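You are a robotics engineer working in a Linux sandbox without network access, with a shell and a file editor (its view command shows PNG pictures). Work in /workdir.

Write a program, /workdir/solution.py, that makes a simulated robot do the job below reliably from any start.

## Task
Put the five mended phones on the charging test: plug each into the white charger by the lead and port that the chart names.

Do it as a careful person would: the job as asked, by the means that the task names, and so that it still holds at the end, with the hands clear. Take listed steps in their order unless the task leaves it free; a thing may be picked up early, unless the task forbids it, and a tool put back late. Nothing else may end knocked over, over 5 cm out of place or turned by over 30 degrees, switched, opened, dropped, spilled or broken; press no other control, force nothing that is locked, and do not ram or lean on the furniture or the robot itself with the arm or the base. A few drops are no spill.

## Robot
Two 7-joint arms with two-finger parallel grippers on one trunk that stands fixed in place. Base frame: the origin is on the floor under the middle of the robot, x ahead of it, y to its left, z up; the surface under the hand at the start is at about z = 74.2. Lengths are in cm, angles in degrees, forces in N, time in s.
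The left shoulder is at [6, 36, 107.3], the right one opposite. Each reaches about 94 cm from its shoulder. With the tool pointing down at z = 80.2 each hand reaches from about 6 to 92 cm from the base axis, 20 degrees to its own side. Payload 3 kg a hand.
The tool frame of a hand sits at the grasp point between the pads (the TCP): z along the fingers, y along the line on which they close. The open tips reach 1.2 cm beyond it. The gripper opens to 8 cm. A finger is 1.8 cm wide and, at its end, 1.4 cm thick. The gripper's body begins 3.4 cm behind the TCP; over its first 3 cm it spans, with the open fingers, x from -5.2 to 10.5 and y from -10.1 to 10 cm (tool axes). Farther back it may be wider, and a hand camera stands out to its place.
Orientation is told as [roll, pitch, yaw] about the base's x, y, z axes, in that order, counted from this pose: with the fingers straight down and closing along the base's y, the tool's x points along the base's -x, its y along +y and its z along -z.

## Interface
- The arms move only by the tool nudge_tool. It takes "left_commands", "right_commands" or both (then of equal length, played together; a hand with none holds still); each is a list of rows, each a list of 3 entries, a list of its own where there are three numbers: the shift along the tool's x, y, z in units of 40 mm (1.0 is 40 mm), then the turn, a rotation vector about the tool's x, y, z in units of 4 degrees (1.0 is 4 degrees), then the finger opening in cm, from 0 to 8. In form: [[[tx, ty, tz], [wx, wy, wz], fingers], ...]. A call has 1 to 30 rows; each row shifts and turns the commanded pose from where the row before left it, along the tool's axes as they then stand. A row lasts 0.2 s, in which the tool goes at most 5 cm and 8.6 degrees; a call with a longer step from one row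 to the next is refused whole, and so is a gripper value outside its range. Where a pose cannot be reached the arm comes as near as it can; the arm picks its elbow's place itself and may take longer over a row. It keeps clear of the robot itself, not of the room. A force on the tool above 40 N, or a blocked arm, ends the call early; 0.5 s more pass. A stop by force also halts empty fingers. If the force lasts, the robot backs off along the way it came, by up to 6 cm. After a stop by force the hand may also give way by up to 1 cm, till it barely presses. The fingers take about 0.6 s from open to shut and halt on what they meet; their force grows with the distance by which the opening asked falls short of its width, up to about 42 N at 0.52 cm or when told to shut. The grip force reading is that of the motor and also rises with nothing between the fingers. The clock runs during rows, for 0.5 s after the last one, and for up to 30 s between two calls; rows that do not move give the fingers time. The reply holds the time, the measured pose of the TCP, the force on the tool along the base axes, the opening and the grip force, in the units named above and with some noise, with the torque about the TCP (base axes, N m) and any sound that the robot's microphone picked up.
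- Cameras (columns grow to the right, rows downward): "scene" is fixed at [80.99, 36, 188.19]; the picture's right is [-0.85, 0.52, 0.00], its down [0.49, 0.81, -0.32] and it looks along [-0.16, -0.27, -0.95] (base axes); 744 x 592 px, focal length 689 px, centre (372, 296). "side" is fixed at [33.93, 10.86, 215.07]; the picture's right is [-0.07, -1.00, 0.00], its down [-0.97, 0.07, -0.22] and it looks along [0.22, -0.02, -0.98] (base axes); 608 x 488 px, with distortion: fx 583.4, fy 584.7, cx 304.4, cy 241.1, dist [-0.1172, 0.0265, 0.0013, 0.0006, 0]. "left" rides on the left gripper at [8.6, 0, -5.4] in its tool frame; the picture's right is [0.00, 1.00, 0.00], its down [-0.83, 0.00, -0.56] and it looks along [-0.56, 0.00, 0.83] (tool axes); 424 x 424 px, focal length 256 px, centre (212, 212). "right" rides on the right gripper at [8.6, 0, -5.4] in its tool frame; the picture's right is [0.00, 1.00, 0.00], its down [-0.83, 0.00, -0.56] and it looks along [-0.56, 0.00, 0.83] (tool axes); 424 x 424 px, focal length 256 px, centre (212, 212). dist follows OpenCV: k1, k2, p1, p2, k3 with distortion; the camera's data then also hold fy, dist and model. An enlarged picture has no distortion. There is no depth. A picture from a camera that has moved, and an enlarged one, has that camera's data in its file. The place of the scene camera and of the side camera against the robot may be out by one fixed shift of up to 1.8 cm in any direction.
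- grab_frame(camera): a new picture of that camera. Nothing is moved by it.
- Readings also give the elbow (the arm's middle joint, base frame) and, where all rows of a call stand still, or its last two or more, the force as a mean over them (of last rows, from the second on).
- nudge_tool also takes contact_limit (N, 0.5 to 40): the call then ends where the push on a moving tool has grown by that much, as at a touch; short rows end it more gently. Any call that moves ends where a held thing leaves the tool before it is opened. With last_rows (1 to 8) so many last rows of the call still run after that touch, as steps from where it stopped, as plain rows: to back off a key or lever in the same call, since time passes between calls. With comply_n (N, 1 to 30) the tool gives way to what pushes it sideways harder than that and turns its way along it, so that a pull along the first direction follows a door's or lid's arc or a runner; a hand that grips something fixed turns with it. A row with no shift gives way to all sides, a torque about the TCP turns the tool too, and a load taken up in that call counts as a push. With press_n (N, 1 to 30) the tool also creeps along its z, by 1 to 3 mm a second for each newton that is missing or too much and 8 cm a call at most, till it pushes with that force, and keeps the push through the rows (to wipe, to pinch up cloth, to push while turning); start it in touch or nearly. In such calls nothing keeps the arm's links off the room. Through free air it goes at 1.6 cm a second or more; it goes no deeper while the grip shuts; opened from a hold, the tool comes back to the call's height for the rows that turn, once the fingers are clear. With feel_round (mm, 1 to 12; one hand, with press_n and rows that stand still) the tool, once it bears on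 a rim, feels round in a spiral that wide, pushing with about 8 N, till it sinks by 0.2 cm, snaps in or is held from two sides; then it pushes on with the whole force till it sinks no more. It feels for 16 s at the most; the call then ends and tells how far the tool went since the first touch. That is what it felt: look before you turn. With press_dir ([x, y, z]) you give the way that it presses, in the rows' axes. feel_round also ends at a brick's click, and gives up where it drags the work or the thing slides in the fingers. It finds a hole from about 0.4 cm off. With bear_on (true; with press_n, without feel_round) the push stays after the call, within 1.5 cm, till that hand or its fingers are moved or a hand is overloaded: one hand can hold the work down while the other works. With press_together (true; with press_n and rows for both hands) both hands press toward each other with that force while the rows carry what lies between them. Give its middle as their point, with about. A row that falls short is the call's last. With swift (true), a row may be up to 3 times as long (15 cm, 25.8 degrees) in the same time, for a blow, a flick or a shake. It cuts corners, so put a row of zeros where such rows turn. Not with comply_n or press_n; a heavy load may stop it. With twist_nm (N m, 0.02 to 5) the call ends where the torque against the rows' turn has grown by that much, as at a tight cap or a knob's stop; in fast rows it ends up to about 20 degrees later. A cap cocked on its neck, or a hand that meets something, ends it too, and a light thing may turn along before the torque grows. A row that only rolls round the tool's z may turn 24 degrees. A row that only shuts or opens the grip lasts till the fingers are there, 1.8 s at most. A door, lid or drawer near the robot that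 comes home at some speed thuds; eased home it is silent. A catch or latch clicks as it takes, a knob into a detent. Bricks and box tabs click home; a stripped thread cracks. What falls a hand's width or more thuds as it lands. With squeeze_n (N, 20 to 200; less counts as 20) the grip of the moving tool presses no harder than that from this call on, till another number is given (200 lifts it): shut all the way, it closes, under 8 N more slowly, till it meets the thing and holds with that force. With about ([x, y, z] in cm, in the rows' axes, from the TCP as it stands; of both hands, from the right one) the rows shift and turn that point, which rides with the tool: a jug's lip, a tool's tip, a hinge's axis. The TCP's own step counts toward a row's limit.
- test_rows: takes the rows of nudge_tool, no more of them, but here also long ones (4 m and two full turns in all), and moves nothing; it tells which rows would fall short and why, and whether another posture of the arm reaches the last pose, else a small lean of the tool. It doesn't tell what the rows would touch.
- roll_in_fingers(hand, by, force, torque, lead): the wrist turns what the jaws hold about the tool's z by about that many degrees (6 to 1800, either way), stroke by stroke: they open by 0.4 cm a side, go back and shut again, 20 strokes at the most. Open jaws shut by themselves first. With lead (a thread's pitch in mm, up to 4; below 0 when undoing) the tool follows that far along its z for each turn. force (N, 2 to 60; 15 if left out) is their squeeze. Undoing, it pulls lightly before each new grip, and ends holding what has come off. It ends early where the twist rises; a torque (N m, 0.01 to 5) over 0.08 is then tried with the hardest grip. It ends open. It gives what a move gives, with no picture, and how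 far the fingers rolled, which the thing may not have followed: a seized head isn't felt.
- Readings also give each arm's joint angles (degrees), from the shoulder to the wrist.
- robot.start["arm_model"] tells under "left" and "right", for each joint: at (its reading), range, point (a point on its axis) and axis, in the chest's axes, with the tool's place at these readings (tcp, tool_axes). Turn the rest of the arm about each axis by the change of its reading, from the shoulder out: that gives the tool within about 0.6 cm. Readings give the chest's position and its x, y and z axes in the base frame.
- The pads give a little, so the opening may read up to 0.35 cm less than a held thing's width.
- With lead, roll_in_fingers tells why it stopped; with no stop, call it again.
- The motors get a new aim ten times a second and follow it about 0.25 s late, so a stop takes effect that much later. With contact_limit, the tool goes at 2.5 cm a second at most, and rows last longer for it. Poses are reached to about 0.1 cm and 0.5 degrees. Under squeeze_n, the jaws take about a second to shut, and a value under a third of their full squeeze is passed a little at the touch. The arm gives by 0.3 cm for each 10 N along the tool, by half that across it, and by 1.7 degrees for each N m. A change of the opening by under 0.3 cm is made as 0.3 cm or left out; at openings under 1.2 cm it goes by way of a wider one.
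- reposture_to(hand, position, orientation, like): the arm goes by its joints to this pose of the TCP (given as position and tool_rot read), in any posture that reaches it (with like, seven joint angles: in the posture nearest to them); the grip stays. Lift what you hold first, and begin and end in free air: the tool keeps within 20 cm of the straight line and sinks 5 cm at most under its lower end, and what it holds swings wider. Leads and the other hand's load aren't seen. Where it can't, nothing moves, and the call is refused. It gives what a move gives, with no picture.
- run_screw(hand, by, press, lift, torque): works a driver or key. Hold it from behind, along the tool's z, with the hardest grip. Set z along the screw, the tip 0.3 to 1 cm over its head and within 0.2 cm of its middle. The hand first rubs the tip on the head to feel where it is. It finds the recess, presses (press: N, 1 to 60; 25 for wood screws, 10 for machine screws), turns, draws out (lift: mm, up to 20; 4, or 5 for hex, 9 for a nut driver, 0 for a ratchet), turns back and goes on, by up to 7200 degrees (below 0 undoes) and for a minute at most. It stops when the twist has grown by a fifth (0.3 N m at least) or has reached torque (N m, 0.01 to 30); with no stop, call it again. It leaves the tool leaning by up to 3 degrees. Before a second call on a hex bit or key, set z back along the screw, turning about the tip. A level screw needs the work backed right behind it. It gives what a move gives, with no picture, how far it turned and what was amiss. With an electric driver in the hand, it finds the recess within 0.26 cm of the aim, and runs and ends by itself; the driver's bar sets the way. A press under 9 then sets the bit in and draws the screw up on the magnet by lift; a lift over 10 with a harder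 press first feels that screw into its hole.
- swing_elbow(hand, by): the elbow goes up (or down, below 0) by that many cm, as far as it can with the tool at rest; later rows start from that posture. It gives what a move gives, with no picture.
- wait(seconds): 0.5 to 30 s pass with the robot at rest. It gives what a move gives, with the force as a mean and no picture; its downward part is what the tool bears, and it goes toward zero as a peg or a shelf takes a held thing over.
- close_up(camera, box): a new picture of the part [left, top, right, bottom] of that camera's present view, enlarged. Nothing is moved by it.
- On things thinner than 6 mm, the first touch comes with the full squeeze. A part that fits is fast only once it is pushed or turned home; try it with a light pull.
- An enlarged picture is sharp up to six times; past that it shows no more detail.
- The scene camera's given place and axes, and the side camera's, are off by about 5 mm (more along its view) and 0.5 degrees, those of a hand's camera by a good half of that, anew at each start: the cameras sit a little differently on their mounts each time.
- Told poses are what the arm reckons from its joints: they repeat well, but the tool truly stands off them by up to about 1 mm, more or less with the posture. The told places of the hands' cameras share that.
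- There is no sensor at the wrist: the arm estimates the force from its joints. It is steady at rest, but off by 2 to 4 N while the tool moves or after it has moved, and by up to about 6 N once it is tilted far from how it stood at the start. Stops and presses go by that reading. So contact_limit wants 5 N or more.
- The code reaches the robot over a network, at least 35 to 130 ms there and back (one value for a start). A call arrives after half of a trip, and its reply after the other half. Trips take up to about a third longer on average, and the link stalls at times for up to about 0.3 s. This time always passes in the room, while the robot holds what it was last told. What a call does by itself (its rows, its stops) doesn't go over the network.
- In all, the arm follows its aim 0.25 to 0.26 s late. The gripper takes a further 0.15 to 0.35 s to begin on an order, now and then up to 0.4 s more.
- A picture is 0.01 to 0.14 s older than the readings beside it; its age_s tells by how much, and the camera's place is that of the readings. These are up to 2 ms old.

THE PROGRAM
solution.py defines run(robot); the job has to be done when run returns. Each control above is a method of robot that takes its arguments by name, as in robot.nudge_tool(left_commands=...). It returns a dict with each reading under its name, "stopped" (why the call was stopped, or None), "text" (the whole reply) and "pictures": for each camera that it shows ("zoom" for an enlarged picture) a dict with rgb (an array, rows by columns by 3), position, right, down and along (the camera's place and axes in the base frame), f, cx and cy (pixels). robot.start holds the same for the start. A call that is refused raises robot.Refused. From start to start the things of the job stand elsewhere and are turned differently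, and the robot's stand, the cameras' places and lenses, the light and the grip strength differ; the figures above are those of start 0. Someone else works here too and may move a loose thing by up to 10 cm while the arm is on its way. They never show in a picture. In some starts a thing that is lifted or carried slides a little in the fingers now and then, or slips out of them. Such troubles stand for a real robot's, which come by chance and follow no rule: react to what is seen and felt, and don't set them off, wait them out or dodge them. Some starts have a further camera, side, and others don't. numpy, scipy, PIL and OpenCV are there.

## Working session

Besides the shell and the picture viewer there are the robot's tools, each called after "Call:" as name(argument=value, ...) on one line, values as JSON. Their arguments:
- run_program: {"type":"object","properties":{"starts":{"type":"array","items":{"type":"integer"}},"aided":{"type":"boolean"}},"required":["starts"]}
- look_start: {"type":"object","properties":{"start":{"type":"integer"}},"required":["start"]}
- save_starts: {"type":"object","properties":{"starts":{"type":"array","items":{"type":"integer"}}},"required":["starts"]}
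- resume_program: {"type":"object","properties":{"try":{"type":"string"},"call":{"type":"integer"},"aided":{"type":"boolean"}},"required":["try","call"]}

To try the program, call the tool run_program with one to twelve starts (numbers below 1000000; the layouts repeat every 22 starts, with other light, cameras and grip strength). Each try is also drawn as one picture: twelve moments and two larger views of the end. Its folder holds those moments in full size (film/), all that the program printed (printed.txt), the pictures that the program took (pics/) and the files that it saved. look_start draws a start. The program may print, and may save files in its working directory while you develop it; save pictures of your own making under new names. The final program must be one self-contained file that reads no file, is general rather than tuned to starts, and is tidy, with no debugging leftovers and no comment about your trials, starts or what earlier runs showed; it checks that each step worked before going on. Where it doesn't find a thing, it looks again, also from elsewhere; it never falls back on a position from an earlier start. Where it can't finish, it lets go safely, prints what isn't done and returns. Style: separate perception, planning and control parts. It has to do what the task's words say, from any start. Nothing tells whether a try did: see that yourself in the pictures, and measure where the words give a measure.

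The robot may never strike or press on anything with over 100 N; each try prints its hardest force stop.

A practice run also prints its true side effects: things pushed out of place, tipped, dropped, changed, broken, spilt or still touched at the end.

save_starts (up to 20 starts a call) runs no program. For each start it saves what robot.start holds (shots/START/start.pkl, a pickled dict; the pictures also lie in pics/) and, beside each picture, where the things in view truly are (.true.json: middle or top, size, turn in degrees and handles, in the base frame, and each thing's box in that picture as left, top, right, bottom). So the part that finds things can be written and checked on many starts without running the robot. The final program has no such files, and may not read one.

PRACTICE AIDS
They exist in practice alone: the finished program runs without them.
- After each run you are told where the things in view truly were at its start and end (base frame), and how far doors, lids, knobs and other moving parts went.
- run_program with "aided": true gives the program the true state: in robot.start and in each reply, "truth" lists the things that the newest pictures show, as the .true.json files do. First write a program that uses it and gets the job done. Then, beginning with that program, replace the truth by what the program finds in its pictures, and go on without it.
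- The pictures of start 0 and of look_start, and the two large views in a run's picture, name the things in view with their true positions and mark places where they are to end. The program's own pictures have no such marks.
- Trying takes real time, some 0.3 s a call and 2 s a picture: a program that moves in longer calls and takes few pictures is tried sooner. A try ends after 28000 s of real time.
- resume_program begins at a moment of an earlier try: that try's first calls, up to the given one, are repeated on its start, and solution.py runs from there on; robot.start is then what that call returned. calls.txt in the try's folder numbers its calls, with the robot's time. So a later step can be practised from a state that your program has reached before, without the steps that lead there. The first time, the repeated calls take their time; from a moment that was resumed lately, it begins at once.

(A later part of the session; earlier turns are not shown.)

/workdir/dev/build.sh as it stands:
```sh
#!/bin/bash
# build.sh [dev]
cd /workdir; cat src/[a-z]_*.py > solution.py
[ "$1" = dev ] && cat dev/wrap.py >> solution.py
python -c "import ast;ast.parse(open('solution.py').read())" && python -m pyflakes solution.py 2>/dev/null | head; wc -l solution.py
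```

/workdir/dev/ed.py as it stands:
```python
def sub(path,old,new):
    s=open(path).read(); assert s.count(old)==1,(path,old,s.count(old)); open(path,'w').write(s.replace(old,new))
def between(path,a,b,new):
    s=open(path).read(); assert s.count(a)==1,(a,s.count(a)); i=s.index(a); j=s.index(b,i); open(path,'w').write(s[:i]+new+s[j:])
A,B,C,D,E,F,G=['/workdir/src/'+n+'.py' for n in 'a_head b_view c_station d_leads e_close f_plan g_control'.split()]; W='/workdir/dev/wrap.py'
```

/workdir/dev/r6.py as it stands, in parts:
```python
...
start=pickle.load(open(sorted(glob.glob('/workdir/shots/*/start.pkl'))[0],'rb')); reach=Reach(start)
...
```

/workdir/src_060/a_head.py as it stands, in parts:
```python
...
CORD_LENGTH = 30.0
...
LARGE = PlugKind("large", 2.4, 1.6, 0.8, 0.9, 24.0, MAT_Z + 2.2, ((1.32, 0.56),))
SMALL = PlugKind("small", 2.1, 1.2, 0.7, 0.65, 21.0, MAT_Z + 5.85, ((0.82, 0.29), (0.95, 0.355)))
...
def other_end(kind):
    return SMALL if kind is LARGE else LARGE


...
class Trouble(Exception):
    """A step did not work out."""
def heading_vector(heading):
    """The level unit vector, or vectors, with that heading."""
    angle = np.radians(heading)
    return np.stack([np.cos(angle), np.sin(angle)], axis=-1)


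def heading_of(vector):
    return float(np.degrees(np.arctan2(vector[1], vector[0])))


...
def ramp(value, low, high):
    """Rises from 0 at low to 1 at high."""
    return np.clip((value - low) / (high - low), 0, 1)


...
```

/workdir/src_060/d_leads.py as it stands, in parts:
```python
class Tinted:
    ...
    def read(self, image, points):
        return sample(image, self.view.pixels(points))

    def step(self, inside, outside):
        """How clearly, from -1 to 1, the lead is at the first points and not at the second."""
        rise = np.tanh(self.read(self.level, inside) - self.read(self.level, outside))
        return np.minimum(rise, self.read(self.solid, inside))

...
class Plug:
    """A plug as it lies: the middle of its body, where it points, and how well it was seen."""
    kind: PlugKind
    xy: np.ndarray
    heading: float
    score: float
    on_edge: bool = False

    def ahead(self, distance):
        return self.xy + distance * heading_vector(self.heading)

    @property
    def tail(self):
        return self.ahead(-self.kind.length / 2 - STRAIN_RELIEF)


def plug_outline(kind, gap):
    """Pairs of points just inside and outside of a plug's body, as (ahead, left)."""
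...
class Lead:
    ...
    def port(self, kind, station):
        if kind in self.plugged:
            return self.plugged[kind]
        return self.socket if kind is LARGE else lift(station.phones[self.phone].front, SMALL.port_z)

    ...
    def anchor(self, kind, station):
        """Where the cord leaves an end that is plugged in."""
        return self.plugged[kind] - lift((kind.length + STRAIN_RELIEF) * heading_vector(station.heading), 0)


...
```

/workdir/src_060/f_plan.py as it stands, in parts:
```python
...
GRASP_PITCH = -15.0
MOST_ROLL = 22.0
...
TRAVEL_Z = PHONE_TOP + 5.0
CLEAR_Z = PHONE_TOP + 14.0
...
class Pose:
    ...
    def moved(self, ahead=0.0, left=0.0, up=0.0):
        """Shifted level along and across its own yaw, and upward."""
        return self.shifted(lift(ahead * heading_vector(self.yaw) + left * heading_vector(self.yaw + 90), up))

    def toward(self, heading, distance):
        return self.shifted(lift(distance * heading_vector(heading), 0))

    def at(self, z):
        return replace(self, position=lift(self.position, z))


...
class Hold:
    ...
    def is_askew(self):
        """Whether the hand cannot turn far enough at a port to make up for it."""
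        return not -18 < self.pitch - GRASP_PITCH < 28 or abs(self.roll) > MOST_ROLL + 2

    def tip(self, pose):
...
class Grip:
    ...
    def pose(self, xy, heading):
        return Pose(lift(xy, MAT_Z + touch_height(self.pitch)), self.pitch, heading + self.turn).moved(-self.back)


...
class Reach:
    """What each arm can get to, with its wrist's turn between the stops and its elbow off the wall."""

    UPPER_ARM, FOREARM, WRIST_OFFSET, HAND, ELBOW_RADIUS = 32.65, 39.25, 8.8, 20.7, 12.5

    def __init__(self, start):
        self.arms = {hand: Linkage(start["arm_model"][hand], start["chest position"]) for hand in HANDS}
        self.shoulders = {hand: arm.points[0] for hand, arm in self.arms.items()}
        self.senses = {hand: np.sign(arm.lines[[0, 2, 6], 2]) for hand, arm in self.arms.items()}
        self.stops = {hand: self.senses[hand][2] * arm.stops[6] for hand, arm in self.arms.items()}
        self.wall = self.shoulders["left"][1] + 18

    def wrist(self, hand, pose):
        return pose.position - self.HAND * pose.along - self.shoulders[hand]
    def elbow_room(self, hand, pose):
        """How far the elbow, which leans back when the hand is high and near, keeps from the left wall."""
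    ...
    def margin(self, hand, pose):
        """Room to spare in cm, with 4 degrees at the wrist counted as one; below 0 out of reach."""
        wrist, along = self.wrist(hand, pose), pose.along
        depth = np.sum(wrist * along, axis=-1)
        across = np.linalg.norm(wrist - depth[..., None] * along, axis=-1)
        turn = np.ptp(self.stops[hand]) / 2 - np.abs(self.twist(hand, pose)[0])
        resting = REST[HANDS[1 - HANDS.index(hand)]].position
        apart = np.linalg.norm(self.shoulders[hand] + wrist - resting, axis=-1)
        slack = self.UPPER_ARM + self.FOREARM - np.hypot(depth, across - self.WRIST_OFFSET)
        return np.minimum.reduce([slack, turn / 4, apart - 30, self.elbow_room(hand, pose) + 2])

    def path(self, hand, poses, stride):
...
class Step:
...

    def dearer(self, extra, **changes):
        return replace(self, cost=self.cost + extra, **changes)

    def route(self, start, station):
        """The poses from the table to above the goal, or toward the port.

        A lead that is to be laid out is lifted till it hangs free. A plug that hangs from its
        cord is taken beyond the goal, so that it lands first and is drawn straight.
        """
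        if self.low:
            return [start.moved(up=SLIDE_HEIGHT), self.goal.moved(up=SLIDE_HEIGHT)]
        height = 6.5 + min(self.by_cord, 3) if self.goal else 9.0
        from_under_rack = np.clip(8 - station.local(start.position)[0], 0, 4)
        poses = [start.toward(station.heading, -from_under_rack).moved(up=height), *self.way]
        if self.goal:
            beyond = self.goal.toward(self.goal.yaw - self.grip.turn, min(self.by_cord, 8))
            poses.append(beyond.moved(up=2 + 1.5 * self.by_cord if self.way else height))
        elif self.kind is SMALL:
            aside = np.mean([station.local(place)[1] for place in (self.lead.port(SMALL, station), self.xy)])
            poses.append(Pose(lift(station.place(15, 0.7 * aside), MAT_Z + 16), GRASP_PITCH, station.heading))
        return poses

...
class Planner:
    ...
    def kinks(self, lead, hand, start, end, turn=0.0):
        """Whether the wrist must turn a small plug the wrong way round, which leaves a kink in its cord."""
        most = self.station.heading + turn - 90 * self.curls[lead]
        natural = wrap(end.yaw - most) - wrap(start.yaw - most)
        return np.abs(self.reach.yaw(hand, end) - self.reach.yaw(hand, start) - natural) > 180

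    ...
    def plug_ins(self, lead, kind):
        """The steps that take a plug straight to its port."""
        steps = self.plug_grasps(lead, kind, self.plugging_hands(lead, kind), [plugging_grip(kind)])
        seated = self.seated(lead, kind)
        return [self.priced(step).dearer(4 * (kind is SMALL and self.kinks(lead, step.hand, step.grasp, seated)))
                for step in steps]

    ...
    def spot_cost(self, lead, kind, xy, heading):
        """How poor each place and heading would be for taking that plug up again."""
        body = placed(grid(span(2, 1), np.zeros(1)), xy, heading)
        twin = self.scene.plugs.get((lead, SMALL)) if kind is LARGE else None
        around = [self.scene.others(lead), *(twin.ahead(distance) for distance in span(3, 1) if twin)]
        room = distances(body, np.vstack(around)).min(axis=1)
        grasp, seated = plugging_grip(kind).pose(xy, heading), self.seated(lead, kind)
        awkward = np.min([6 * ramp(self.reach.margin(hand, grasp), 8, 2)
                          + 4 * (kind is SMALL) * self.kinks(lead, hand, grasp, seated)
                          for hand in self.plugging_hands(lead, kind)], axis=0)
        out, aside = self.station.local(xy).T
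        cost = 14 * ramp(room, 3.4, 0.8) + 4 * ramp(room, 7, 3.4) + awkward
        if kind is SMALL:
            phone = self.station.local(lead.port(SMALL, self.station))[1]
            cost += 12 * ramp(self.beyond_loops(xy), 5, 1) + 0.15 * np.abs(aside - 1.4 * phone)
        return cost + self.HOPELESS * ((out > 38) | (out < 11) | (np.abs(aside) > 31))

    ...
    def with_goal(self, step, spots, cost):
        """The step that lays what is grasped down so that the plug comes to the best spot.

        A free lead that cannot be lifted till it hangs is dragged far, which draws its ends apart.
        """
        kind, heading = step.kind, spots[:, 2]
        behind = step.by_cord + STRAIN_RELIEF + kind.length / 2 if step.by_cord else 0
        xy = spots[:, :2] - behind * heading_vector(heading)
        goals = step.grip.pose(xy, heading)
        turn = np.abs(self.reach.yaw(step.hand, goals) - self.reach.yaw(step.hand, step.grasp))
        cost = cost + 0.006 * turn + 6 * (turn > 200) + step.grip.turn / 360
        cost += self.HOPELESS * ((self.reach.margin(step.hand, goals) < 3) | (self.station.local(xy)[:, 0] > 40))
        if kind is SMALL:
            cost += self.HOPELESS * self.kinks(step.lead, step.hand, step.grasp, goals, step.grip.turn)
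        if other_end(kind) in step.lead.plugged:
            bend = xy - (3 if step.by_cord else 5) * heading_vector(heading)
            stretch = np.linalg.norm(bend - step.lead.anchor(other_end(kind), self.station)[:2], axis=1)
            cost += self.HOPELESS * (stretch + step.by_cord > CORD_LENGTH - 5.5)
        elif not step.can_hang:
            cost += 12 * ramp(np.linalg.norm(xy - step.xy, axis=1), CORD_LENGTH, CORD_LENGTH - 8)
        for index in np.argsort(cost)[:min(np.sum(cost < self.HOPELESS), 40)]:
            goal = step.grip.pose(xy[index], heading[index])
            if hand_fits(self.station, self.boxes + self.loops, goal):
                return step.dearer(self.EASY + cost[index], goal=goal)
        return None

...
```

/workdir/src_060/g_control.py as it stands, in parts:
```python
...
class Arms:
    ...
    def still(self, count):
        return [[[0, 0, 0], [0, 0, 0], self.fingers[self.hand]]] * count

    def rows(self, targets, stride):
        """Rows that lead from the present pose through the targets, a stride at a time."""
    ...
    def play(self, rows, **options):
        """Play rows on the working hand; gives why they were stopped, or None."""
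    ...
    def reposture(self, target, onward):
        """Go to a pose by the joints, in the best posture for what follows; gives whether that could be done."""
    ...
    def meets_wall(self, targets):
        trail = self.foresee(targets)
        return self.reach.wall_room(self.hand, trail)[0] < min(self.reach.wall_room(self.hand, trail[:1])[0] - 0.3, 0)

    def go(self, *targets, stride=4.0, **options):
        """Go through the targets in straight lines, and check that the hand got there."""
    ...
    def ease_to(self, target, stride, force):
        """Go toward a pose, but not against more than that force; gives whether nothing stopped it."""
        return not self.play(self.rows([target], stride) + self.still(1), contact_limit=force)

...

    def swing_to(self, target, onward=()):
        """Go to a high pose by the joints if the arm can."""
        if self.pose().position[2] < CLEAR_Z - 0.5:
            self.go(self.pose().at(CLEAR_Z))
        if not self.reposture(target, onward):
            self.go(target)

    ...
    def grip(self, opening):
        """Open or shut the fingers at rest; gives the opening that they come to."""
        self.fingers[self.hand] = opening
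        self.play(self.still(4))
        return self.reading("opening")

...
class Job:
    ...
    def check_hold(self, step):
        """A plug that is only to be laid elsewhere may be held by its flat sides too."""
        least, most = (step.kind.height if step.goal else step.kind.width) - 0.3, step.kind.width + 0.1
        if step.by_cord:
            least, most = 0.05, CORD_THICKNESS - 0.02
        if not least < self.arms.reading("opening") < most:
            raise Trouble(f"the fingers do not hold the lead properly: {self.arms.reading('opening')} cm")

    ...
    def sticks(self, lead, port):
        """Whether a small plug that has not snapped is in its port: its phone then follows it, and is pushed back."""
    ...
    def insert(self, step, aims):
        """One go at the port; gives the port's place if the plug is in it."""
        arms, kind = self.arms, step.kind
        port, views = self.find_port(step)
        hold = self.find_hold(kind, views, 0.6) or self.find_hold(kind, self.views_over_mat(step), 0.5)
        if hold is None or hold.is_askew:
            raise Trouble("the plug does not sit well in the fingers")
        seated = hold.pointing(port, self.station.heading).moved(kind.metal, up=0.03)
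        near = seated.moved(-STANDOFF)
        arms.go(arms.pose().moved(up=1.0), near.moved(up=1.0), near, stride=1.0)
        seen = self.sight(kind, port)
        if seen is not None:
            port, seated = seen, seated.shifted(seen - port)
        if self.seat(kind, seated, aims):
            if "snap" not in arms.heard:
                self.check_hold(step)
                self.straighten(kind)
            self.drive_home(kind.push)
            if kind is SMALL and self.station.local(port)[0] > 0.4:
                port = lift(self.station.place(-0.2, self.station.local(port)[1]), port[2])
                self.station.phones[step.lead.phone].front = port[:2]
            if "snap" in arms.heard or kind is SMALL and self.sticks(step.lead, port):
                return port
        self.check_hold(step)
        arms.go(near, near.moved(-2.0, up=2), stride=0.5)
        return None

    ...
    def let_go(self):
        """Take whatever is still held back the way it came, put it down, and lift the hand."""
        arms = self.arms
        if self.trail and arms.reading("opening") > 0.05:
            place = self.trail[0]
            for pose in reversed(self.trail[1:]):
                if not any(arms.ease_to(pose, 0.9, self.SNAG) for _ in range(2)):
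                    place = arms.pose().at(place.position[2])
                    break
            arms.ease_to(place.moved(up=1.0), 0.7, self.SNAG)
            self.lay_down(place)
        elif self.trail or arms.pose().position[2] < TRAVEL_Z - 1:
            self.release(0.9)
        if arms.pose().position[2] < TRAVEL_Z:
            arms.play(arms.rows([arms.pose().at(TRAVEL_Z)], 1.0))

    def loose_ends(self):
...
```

```bash
cd /workdir && cat > /tmp/e3.py <<'EOF'
exec(open('/workdir/dev/ed.py').read())
# 1 inner reach
sub(F,'''    UPPER_ARM, FOREARM, WRIST_OFFSET, HAND, ELBOW_RADIUS = 32.65, 39.25, 8.8, 20.7, 12.5
''','''    UPPER_ARM, FOREARM, WRIST_OFFSET, HAND, ELBOW_RADIUS = 32.65, 39.25, 8.8, 20.7, 12.5
    FOLDED = 23.0
''')
sub(F,'''        slack = self.UPPER_ARM + self.FOREARM - np.hypot(depth, across - self.WRIST_OFFSET)
        return np.minimum.reduce([slack, turn / 4, apart - 30, self.elbow_room(hand, pose) + 2])
''','''        stretch = np.hypot(depth, across - self.WRIST_OFFSET)
        return np.minimum.reduce([self.UPPER_ARM + self.FOREARM - stretch, stretch - self.FOLDED,
                                  turn / 4, apart - 30, self.elbow_room(hand, pose) + 2])

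    def eased(self, hand, pose):
        """The pose, shifted level to where the arm is less folded, or less stretched."""
        wrist = self.wrist(hand, pose)
        return pose.toward(heading_of(wrist), 6.0 if np.linalg.norm(wrist) < 50 else -6.0)
''')
sub(G,'''        if self.pose().position[2] < CLEAR_Z - 0.5:
            self.go(self.pose().at(CLEAR_Z))
        if not self.reposture(target, onward):
''','''        if not self.rise(CLEAR_Z, 4.0):
            raise Trouble("the hand cannot rise")
        if not self.reposture(target, onward):
''')
sub(G,'''    def swing_to(self, target, onward=()):
''','''    def rise(self, z, stride):
        """Lift the hand to a height, stepping aside where the arm cannot go straight up; gives whether it got there."""
        for tries in range(4):
            if tries:
                self.ease_to(self.reach.eased(self.hand, self.pose()), 1.0, 15)
            top = self.pose().at(z)
            if self.pose().position[2] < z - 0.5 and not self.meets_wall([top]):
                self.play(self.rows([top], stride) + self.still(1))
            if self.pose().position[2] > z - 0.7:
                return True
        return False

    def swing_to(self, target, onward=()):
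''')
sub(G,'''        if arms.pose().position[2] < TRAVEL_Z:
            arms.play(arms.rows([arms.pose().at(TRAVEL_Z)], 1.0))
''','''        arms.rise(TRAVEL_Z, 1.0)
''')
# 2 stretch
sub(F,'''            bend = xy - (3 if step.by_cord else 5) * heading_vector(heading)
            stretch = np.linalg.norm(bend - step.lead.anchor(other_end(kind), self.station)[:2], axis=1)
            cost += self.HOPELESS * (stretch + step.by_cord > CORD_LENGTH - 5.5)
''','''            out = xy - step.lead.anchor(other_end(kind), self.station)[:2]
            laid = np.linalg.norm(out - (3 if step.by_cord else 5) * heading_vector(heading), axis=1)
            carried = np.hypot(np.linalg.norm(out + step.overshoot * heading_vector(heading), axis=1), 7)
            cost += self.HOPELESS * (np.maximum(laid + 5.5, carried + 2.5) + step.by_cord > CORD_LENGTH)
''')
sub(F,'''    def dearer(self, extra, **changes):
''','''    @property
    def overshoot(self):
        return min(self.by_cord, 8)

    def dearer(self, extra, **changes):
''')
sub(F,'''        poses = [start.toward(station.heading, -from_under_rack).moved(up=height), *self.way]
        if self.goal:
            beyond = self.goal.toward(self.goal.yaw - self.grip.turn, min(self.by_cord, 8))
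''','''        lifted = start.toward(station.heading, -from_under_rack).moved(up=height)
        if other_end(self.kind) in self.lead.plugged:
            tether = self.lead.anchor(other_end(self.kind), station)[:2] - self.xy
            lifted = lifted.toward(heading_of(tether), 2.5 * ramp(np.linalg.norm(tether) + self.by_cord, 23, 28))
        poses = [lifted, *self.way]
        if self.goal:
            beyond = self.goal.toward(self.goal.yaw - self.grip.turn, self.overshoot)
''')
sub(F,'''        cord is taken beyond the goal, so that it lands first and is drawn straight.
''','''        cord is taken beyond the goal, so that it lands first and is drawn straight. A cord
        that is plugged in and nearly taut is lifted toward its port.
''')
# 3 askew
sub(F,'''        return not -18 < self.pitch - GRASP_PITCH < 28 or abs(self.roll) > MOST_ROLL + 2
''','''        most_droop = 18 if self.kind is LARGE else 26
        return not -most_droop < self.pitch - GRASP_PITCH < 28 or abs(self.roll) > MOST_ROLL + 2
''')
# 4 sticks
sub(G,'''            if "snap" in arms.heard or kind is SMALL and self.sticks(step.lead, port):
                return port
        self.check_hold(step)
''','''        if "snap" in arms.heard or kind is SMALL and self.sticks(step.lead, port):
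            return port
        self.check_hold(step)
''')
EOF
python /tmp/e3.py && cat dev/r6.py dev/t7.py && grep -n "def anchor" -A8 src/d_leads.py && grep -n "def covers_port" -A14 src/e_close.py; ls runs | tail -50 | tr '\n' ' '; df -h /workdir | tail -1
```

```text
exec(open('/workdir/dev/lib.py').read())
import re
start=pickle.load(open(sorted(glob.glob('/workdir/shots/*/start.pkl'))[0],'rb')); reach=Reach(start)
tot=0
for f in sorted(glob.glob(f'/workdir/runs/{sys.argv[1]}/log.txt')):
    run=f.split('/')[-2]; d=None
    for l in open(f):
        m=re.search(r'SCENE d(\d+)',l)
        if m: n=int(m[1])
        m=re.search(r'STEP (\w+) small (\w+) cost (\S+) cord 0.0 at (\[.*?\]) pitch/turn/head -15.0 0.0 (\S+) goal None',l)
        if not m: continue
        if d is None: d=dump(run,n)
        st=d['station']; lead=[q for q in d['leads'] if nm(q.colour)==m[1]][0]; reach.wall=st.place(0.,LEFT_WALL)[1]
        pl=Planner(reach); pl.station=st; pl.curls={lead:lead.curl(st)}
        g=plugging_grip(SMALL).pose(st.place(*eval(m[4])),float(m[5])); tot+=1
        if pl.kinks(lead,m[2],g,pl.seated(lead,SMALL)): print(run,n,m.groups(),'hands',pl.plugging_hands(lead,SMALL),'curl',lead.curl(st))
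print(tot)
exec(open('/workdir/dev/lib.py').read())
import re
# re-plan all scenes in which an L was shifted
start=pickle.load(open(sorted(glob.glob('/workdir/shots/*/start.pkl'))[0],'rb')); reach=Reach(start); ims=[]
for f in sorted(glob.glob(f'/workdir/runs/{sys.argv[1]}/log.txt')):
    run=f.split('/')[-2]; seen=set()
    for l in open(f):
        m=re.search(r'SCENE d(\d+)',l)
        if m: n=int(m[1])
        m=re.search(r'STEP (\w+) large (\w)\w+ cost (\S+) cord (\S+) at .* goal \(',l)
        if not m or m[1] in seen: continue
        seen.add(m[1]); d=dump(run,n); view,station,leads=d['view'],d['station'],d['leads']; sc=Scene(view,station,leads)
        t=time.time(); pl=Planner(reach); reach.wall=station.place(0.,LEFT_WALL)[1]; s=pl.choose(sc,station,leads,LARGE,d['hand'])
        print(run,n,m.groups(),'->',nm(s.lead.colour),s.hand[0],round(s.cost,1),'cord',s.by_cord,'LOW'*s.low,'IN'*(not s.goal),f'{time.time()-t:.1f}s')
        c=station.place(np.array([44,44,-4,-4]),np.array([-36,36,-36,36])); plan=Plan(view,MAT_Z+.5,c.min(axis=0),c.max(axis=0),7); im=bgr(plan.rgb,False)
        P=lambda xy:tuple(map(int,plan.pixels(xy)))
        cv2.circle(im,P(s.xy),7,(0,128,255),2)
        if s.goal: cv2.arrowedLine(im,P(s.goal.position),P(s.goal.position[:2]+(3+s.by_cord+2*bool(s.by_cord))*heading_vector(s.goal.yaw-s.grip.turn)),(0,128,255),2)
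        if s.way:
            pts=[q.position for q in s.way[2:]]+[s.goal.position if s.goal else s.lead.socket-(3,0,0)]
            for u,v in zip(pts,pts[1:]): cv2.arrowedLine(im,P(u),P(v),(255,255,0),1,tipLength=.1)
        im=np.ascontiguousarray(im[::-1,::-1]); cv2.putText(im,f'{run[9:]}:{n}',(5,20),0,.6,(0,255,255),2); ims.append(im)
sheet(ims,4,480)
193:    def anchor(self, kind, station):
194-        """Where the cord leaves an end that is plugged in."""
195-        return self.plugged[kind] - lift((kind.length + STRAIN_RELIEF) * heading_vector(station.heading), 0)
196-
197-
198-def match_chart(rows, station, glyphs, sockets):
199-    """Give each row of the chart its phone, by colour, and its port, by the printed number."""
200-    unlike = np.array([[abs(chroma(row[0]) - chroma(phone.colour)) for phone in station.phones] for row in rows])
201-    alike = np.array([[row[2] @ sign for sign in glyphs] for row in rows])
42:def covers_port(view, colour, port, heading):
43-    """Whether a phone's own colour shows where its port was, as it does when the phone has come nearer."""
44-    across = placed(grid(np.zeros(1), span(0.3, 0.1)), port, np.float64(heading))
45-    patch = [lift(across, port[2] + up) for up in span(0.1, 0.05)]
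46-    return np.mean(chroma(sample(view.smooth, view.pixels(patch))) / chroma(colour)).real > 0.2
47-
48-
49-def held_outline(kind):
50-    """Points on the edges of a plug that show between the fingers, the way across each, and points of its top."""
51-    long, wide, high = kind.length / 2, kind.width / 2, kind.height / 2
52-    beside_cord = np.outer([-1, 1], np.linspace(0.34, wide - 0.18, 4)).ravel()
53-    flanks = np.repeat([-wide, wide], 4)
54-    edges = np.array([np.column_stack(np.broadcast_arrays(*edge)) for edge in (
55-        (long - 0.05, np.linspace(0.25 - wide, wide - 0.25, 8), high),
56-        (-long, beside_cord, high - 0.03), (-long, beside_cord, -high),
052_start116 052_start117 052_start118 052_start119 052_start122 052_start125 052_start126 052_start131 052_start87 053_start116 054_start126 055_start83 056_start116 057_start116 058_start133 058_start135 058_start138 058_start140 058_start142 058_start144 058_start145 058_start147 058_start148 058_start149 058_start151 058_start153 059_start154 059_start156 059_start157 059_start158 059_start159 059_start161 059_start163 059_start165 059_start168 059_start171 059_start172 059_start174 060_start177 060_start179 060_start182 060_start186 060_start187 060_start188 060_start189 060_start192 060_start193 060_start194 060_start197 060_start215 /dev/vda        252G  8.6G   73G  11% /
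```

```bash
cd /workdir && OMP_NUM_THREADS=1 python dev/r6.py '0[56][890]_*' | cut -c1-170; cat dev/t6.py; cat dev/tr.sh
```

```text
058_start133 39 ('green', 'left', '4.4', '[38.3, -6.96]', '-161') hands ['left'] curl -1
058_start138 53 ('blue', 'right', '4.4', '[34.45, -10.11]', '-129') hands ['right'] curl 1
058_start140 30 ('green', 'left', '4.0', '[34.99, -13.42]', '-148') hands ['left'] curl -1
058_start147 52 ('green', 'left', '4.4', '[36.76, 11.7]', '150') hands ['left'] curl -1
058_start147 62 ('yellow', 'right', '4.0', '[35.64, -0.8]', '-136') hands ['right'] curl 1
058_start149 43 ('green', 'left', '0.0', '[32.55, -1.79]', '-129') hands ['left'] curl -1
058_start151 47 ('blue', 'right', '4.4', '[36.76, -4.9]', '-148') hands ['right'] curl 1
058_start153 50 ('blue', 'right', '4.4', '[37.32, -0.12]', '-161') hands ['right'] curl 1
059_start154 59 ('red', 'left', '4.0', '[36.73, 4.94]', '151') hands ['left'] curl -1
059_start156 56 ('red', 'left', '4.0', '[36.68, 5.45]', '166') hands ['left'] curl -1
059_start159 39 ('blue', 'right', '4.4', '[37.53, 0.59]', '-159') hands ['right'] curl 1
059_start171 56 ('blue', 'right', '35.4', '[32.74, -16.65]', '-161') hands ['right'] curl 1
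059_start171 68 ('green', 'left', '0.0', '[34.71, 0.91]', '-124') hands ['left'] curl -1
059_start172 45 ('green', 'left', '0.4', '[33.56, -6.8]', '-126') hands ['left'] curl -1
060_start177 28 ('green', 'left', '4.4', '[38.27, -6.91]', '-161') hands ['left'] curl -1
060_start177 56 ('yellow', 'right', '22.0', '[36.45, -1.15]', '-139') hands ['right'] curl 1
060_start177 66 ('green', 'left', '37.4', '[32.36, 18.63]', '179') hands ['left'] curl -1
060_start177 68 ('green', 'left', '37.4', '[37.15, 1.27]', '-141') hands ['left'] curl -1
060_start177 70 ('green', 'left', '37.4', '[32.65, -7.24]', '-108') hands ['left'] curl -1
060_start177 96 ('green', 'left', '40.4', '[34.13, 8.18]', '-130') hands ['left'] curl -1
060_start177 100 ('green', 'left', '43.4', '[35.64, 12.72]', '-149') hands ['left'] curl -1
060_start182 42 ('blue', 'right', '4.4', '[35.45, -11.1]', '-133') hands ['right'] curl 1
060_start192 34 ('green', 'left', '0.0', '[33.65, 0.31]', '-119') hands ['left'] curl -1
060_start193 47 ('blue', 'right', '6.01', '[35.15, -11.01]', '-133') hands ['right'] curl 1
060_start197 44 ('blue', 'right', '4.4', '[40.28, -1.83]', '-178') hands ['right'] curl 1
060_start215 42 ('green', 'left', '0.0', '[35.85, -1.22]', '-137') hands ['left'] curl -1
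189
exec(open('/workdir/dev/lib.py').read())
# planner on dumps: t6.py run n n n
start=pickle.load(open(sorted(glob.glob('/workdir/shots/*/start.pkl'))[0],'rb'))
reach=Reach(start); ims=[]
COL={'green':(0,255,0),'red':(0,0,255),'yellow':(0,255,255),'blue':(255,128,0),'white':(255,0,255)}
for a in sys.argv[1:]:
    run,n=a.split(':'); d=dump(run,int(n)); view,station,leads=d['view'],d['station'],d['leads']
    t=time.time(); sc=Scene(view,station,leads); t1=time.time()
    kind=LARGE if any(LARGE not in l.plugged for l in leads) else SMALL
    pl=Planner(reach); step=pl.choose(sc,station,leads,kind,d['hand']); t2=time.time()
    def show(s): return s and f"{nm(s.lead.colour)} {s.hand[0]} c{s.cost:.1f} cord{s.by_cord} p{s.grip.pitch:.0f} t{s.grip.turn:.0f} "+(f"goal {station.local(s.goal.position).round(0)} {wrap(s.goal.yaw):.0f}" if s.goal else 'IN')
    print(a,f'{t1-t:.1f}s {t2-t1:.1f}s ->',show(step))
    for l in leads:
        if kind not in l.plugged:
            di=cheapest(pl.plug_ins(l,kind)); print('    ',nm(l.colour),'burden %.1f rank %.1f'%(sc.burden(l,kind),pl.rank(l,kind)),'curl',pl.curls[l],show(di),'|',show(cheapest(pl.shifts(l,kind))))
    corners = station.place(np.array([48, 48, -4, -4]), np.array([-40, 40, -40, 40]))
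    plan = Plan(view, MAT_Z + 0.5, corners.min(axis=0), corners.max(axis=0), 10); im=bgr(plan.rgb,False)
    P=lambda xy:tuple(map(int,plan.pixels(xy)))
    for (l,k),p in sc.plugs.items(): cv2.arrowedLine(im,P(p.xy),P(p.ahead(3)),COL[nm(l.colour)],1)
    for (l,k),h in sc.hidden.items():
        if k is kind:
            for r in h: cv2.circle(im,P(r),2,COL[nm(l.colour)],-1)
    if step:
        cv2.circle(im,P(step.xy),10,(0,128,255),2)
        if step.goal: cv2.arrowedLine(im,P(step.goal.position),P(step.goal.position[:2]+4*heading_vector(step.goal.yaw-step.grip.turn)),(0,128,255),3)
        if step.way:
            pts=[q.position for q in step.way[2:]]+[step.goal.position if step.goal else step.lead.socket-(3,0,0)]
            for u,v in zip(pts,pts[1:]): cv2.arrowedLine(im,P(u),P(v),(255,255,0),2,tipLength=.1)
    ims.append(np.ascontiguousarray(im[::-1,::-1]))
sheet(ims,3,620)
#!/bin/bash
# tr.sh RUN : steps and troubles only
grep -E "STEP|TROUBLE|   \. |PUSH_HOME|CRASH|swing|!ERR|!true|held .*score 0\.[0-7]" /workdir/runs/$1/log.txt | sed -E "s/^\[([0-9]+) [0-9]+s\]/\1/; s/stopped in row [0-9]+ \((left|right) hand\): //g; s/pitch\/turn\/head/pth/; s/, /,/g; s/ cpu[0-9.]+//; s/the commanded pose.*//; s/'//g; s/\.0([] ,)])/\1/g; s/ (goal None|way \[\]|cord 0 )/ /g; s/\|(0\.9[0-9]|1\.00)\)/)/g; s/contact_limit/cl/; s/(STEP \w)\w+ (\w)\w+ (\w)\w+/\1\U\2\E\3/; s/([0-9]\.[0-9])[0-9]/\1/g; s/a move was stopped: //; s/the force on the tool changed by as much as was asked/contact/" | awk -v a=${2:-0} -v b=${3:-99999} '$1>=a && $1<=b' | cut -c1-${W:-170}
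```

```bash
cd /workdir && cat > /tmp/e4.py <<'EOF'
exec(open('/workdir/dev/ed.py').read())
sub(F,'''dearer(4 * (kind is SMALL and self.kinks(lead, step.hand, step.grasp, seated)))''','''dearer(20 * (kind is SMALL and self.kinks(lead, step.hand, step.grasp, seated)))''')
sub(F,'''                          + 4 * (kind is SMALL) * self.kinks(lead, hand, grasp, seated)''','''                          + 12 * (kind is SMALL) * self.kinks(lead, hand, grasp, seated)''')
EOF
python /tmp/e4.py && dev/build.sh dev && OMP_NUM_THREADS=1 python dev/t6.py 058_start133:39 058_start138:53 058_start147:52 059_start154:59 060_start177:28 060_start197:44
```

```text
2386 solution.py
058_start133:39 4.5s 0.5s -> yellow l c7.1 cord0.0 p-15 t0 IN
     green burden 0.0 rank 0.0 curl -1.0 green l c20.4 cord0.0 p-15 t0 IN | green r c14.5 cord0.0 p-15 t0 goal [18. 22.] 76
     red burden 0.5 rank 0.0 curl -1.0 red l c0.4 cord0.0 p-15 t0 IN | red r c17.9 cord0.0 p-15 t0 goal [19. 20.] 85
     yellow burden 0.4 rank 0.0 curl 1.0 yellow l c0.4 cord0.0 p-15 t0 IN | yellow r c10.2 cord0.0 p-15 t0 goal [33.  3.] -138
     blue burden 2.0 rank 0.0 curl 1.0 blue r c3.0 cord0.0 p-15 t0 IN | blue r c11.7 cord0.0 p0 t0 goal [ 13. -26.] -71
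058_start138:53 4.5s 0.8s -> blue r c13.4 cord0.0 p0 t180 goal [ 13. -25.] 109
     red burden 1.2 rank 0.0 curl -1.0 red l c3.8 cord0.0 p-15 t0 IN | red l c27.8 cord0.0 p-15 t180 goal [27. 14.] -77
     yellow burden 2.4 rank 0.0 curl 1.0 yellow l c3.0 cord0.0 p-15 t0 IN | yellow l c10.6 cord0.0 p0 t0 goal [35.  2.] -141
     blue burden 0.0 rank 0.0 curl 1.0 blue r c20.4 cord0.0 p-15 t0 IN | blue r c13.4 cord0.0 p0 t180 goal [ 13. -25.] 109
058_start147:52 3.7s 0.8s -> green r c15.2 cord0.0 p-15 t0 goal [27. 21.] 103
     green burden 0.0 rank 0.0 curl -1.0 green l c20.4 cord0.0 p-15 t0 IN | green r c15.2 cord0.0 p-15 t0 goal [27. 21.] 103
     red burden 1.0 rank 0.0 curl -1.0 red l c0.4 cord0.0 p-15 t0 IN | red r c19.3 cord0.0 p-15 t0 goal [19. 20.] 85
     yellow burden 1.4 rank 0.0 curl 1.0 yellow r c20.0 cord0.0 p-15 t0 IN | yellow l c17.0 cord0.0 p-15 t0 goal [ 27. -10.] -103
059_start154:59 3.3s 0.9s -> red l c15.5 cord0.0 p-15 t180 goal [26. 13.] -80
     red burden 0.0 rank 0.0 curl -1.0 red l c20.0 cord0.0 p-15 t0 IN | red l c15.5 cord0.0 p-15 t180 goal [26. 13.] -80
     yellow burden 0.8 rank 0.0 curl 1.0 yellow l c3.0 cord0.0 p-15 t0 IN | yellow l c12.6 cord0.0 p0 t0 goal [31. 13.] -156
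060_start177:28 5.2s 0.6s -> red l c7.4 cord0.0 p-15 t0 IN
     green burden 0.0 rank 0.0 curl -1.0 green l c20.4 cord0.0 p-15 t0 IN | green r c14.0 cord0.0 p-15 t0 goal [19. 23.] 76
     red burden 0.4 rank 0.0 curl -1.0 red l c0.4 cord0.0 p-15 t0 IN | red r c17.2 cord0.0 p-15 t0 goal [19. 20.] 85
     yellow burden 0.4 rank 0.0 curl 1.0 yellow r c20.0 cord0.0 p-15 t0 IN | yellow r c22.4 cord0.0 p-15 t0 goal [34.  3.] -141
     white burden 3.0 rank 0.0 curl 1.0 white r c0.0 cord0.0 p-15 t0 IN | white r c13.9 cord0.0 p-15 t0 goal [ 19. -27.] -79
     blue burden 2.2 rank 0.0 curl 1.0 blue r c0.0 cord0.0 p-15 t0 IN | blue r c17.6 cord0.0 p-15 t0 goal [ 13. -25.] -71
060_start197:44 4.9s 0.6s -> blue r c13.1 cord0.0 p0 t180 goal [ 13. -25.] 109
     green burden 1.5 rank 0.0 curl -1.0 green l c0.0 cord0.0 p-15 t0 IN | green l c10.0 cord0.0 p-15 t0 goal [14. 24.] 62
     red burden 2.8 rank 0.0 curl -1.0 red r c0.4 cord0.0 p-15 t0 IN | red r c12.6 cord0.0 p-15 t0 goal [33.  7.] 127
     yellow burden 2.0 rank 0.0 curl 1.0 yellow l c0.0 cord0.0 p-15 t0 IN | yellow l c13.8 cord0.0 p0 t0 goal [ 25. -13.] -99
     blue burden 0.0 rank 0.0 curl 1.0 blue r c20.4 cord0.0 p-15 t0 IN | blue r c13.1 cord0.0 p0 t180 goal [ 13. -25.] 109
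```

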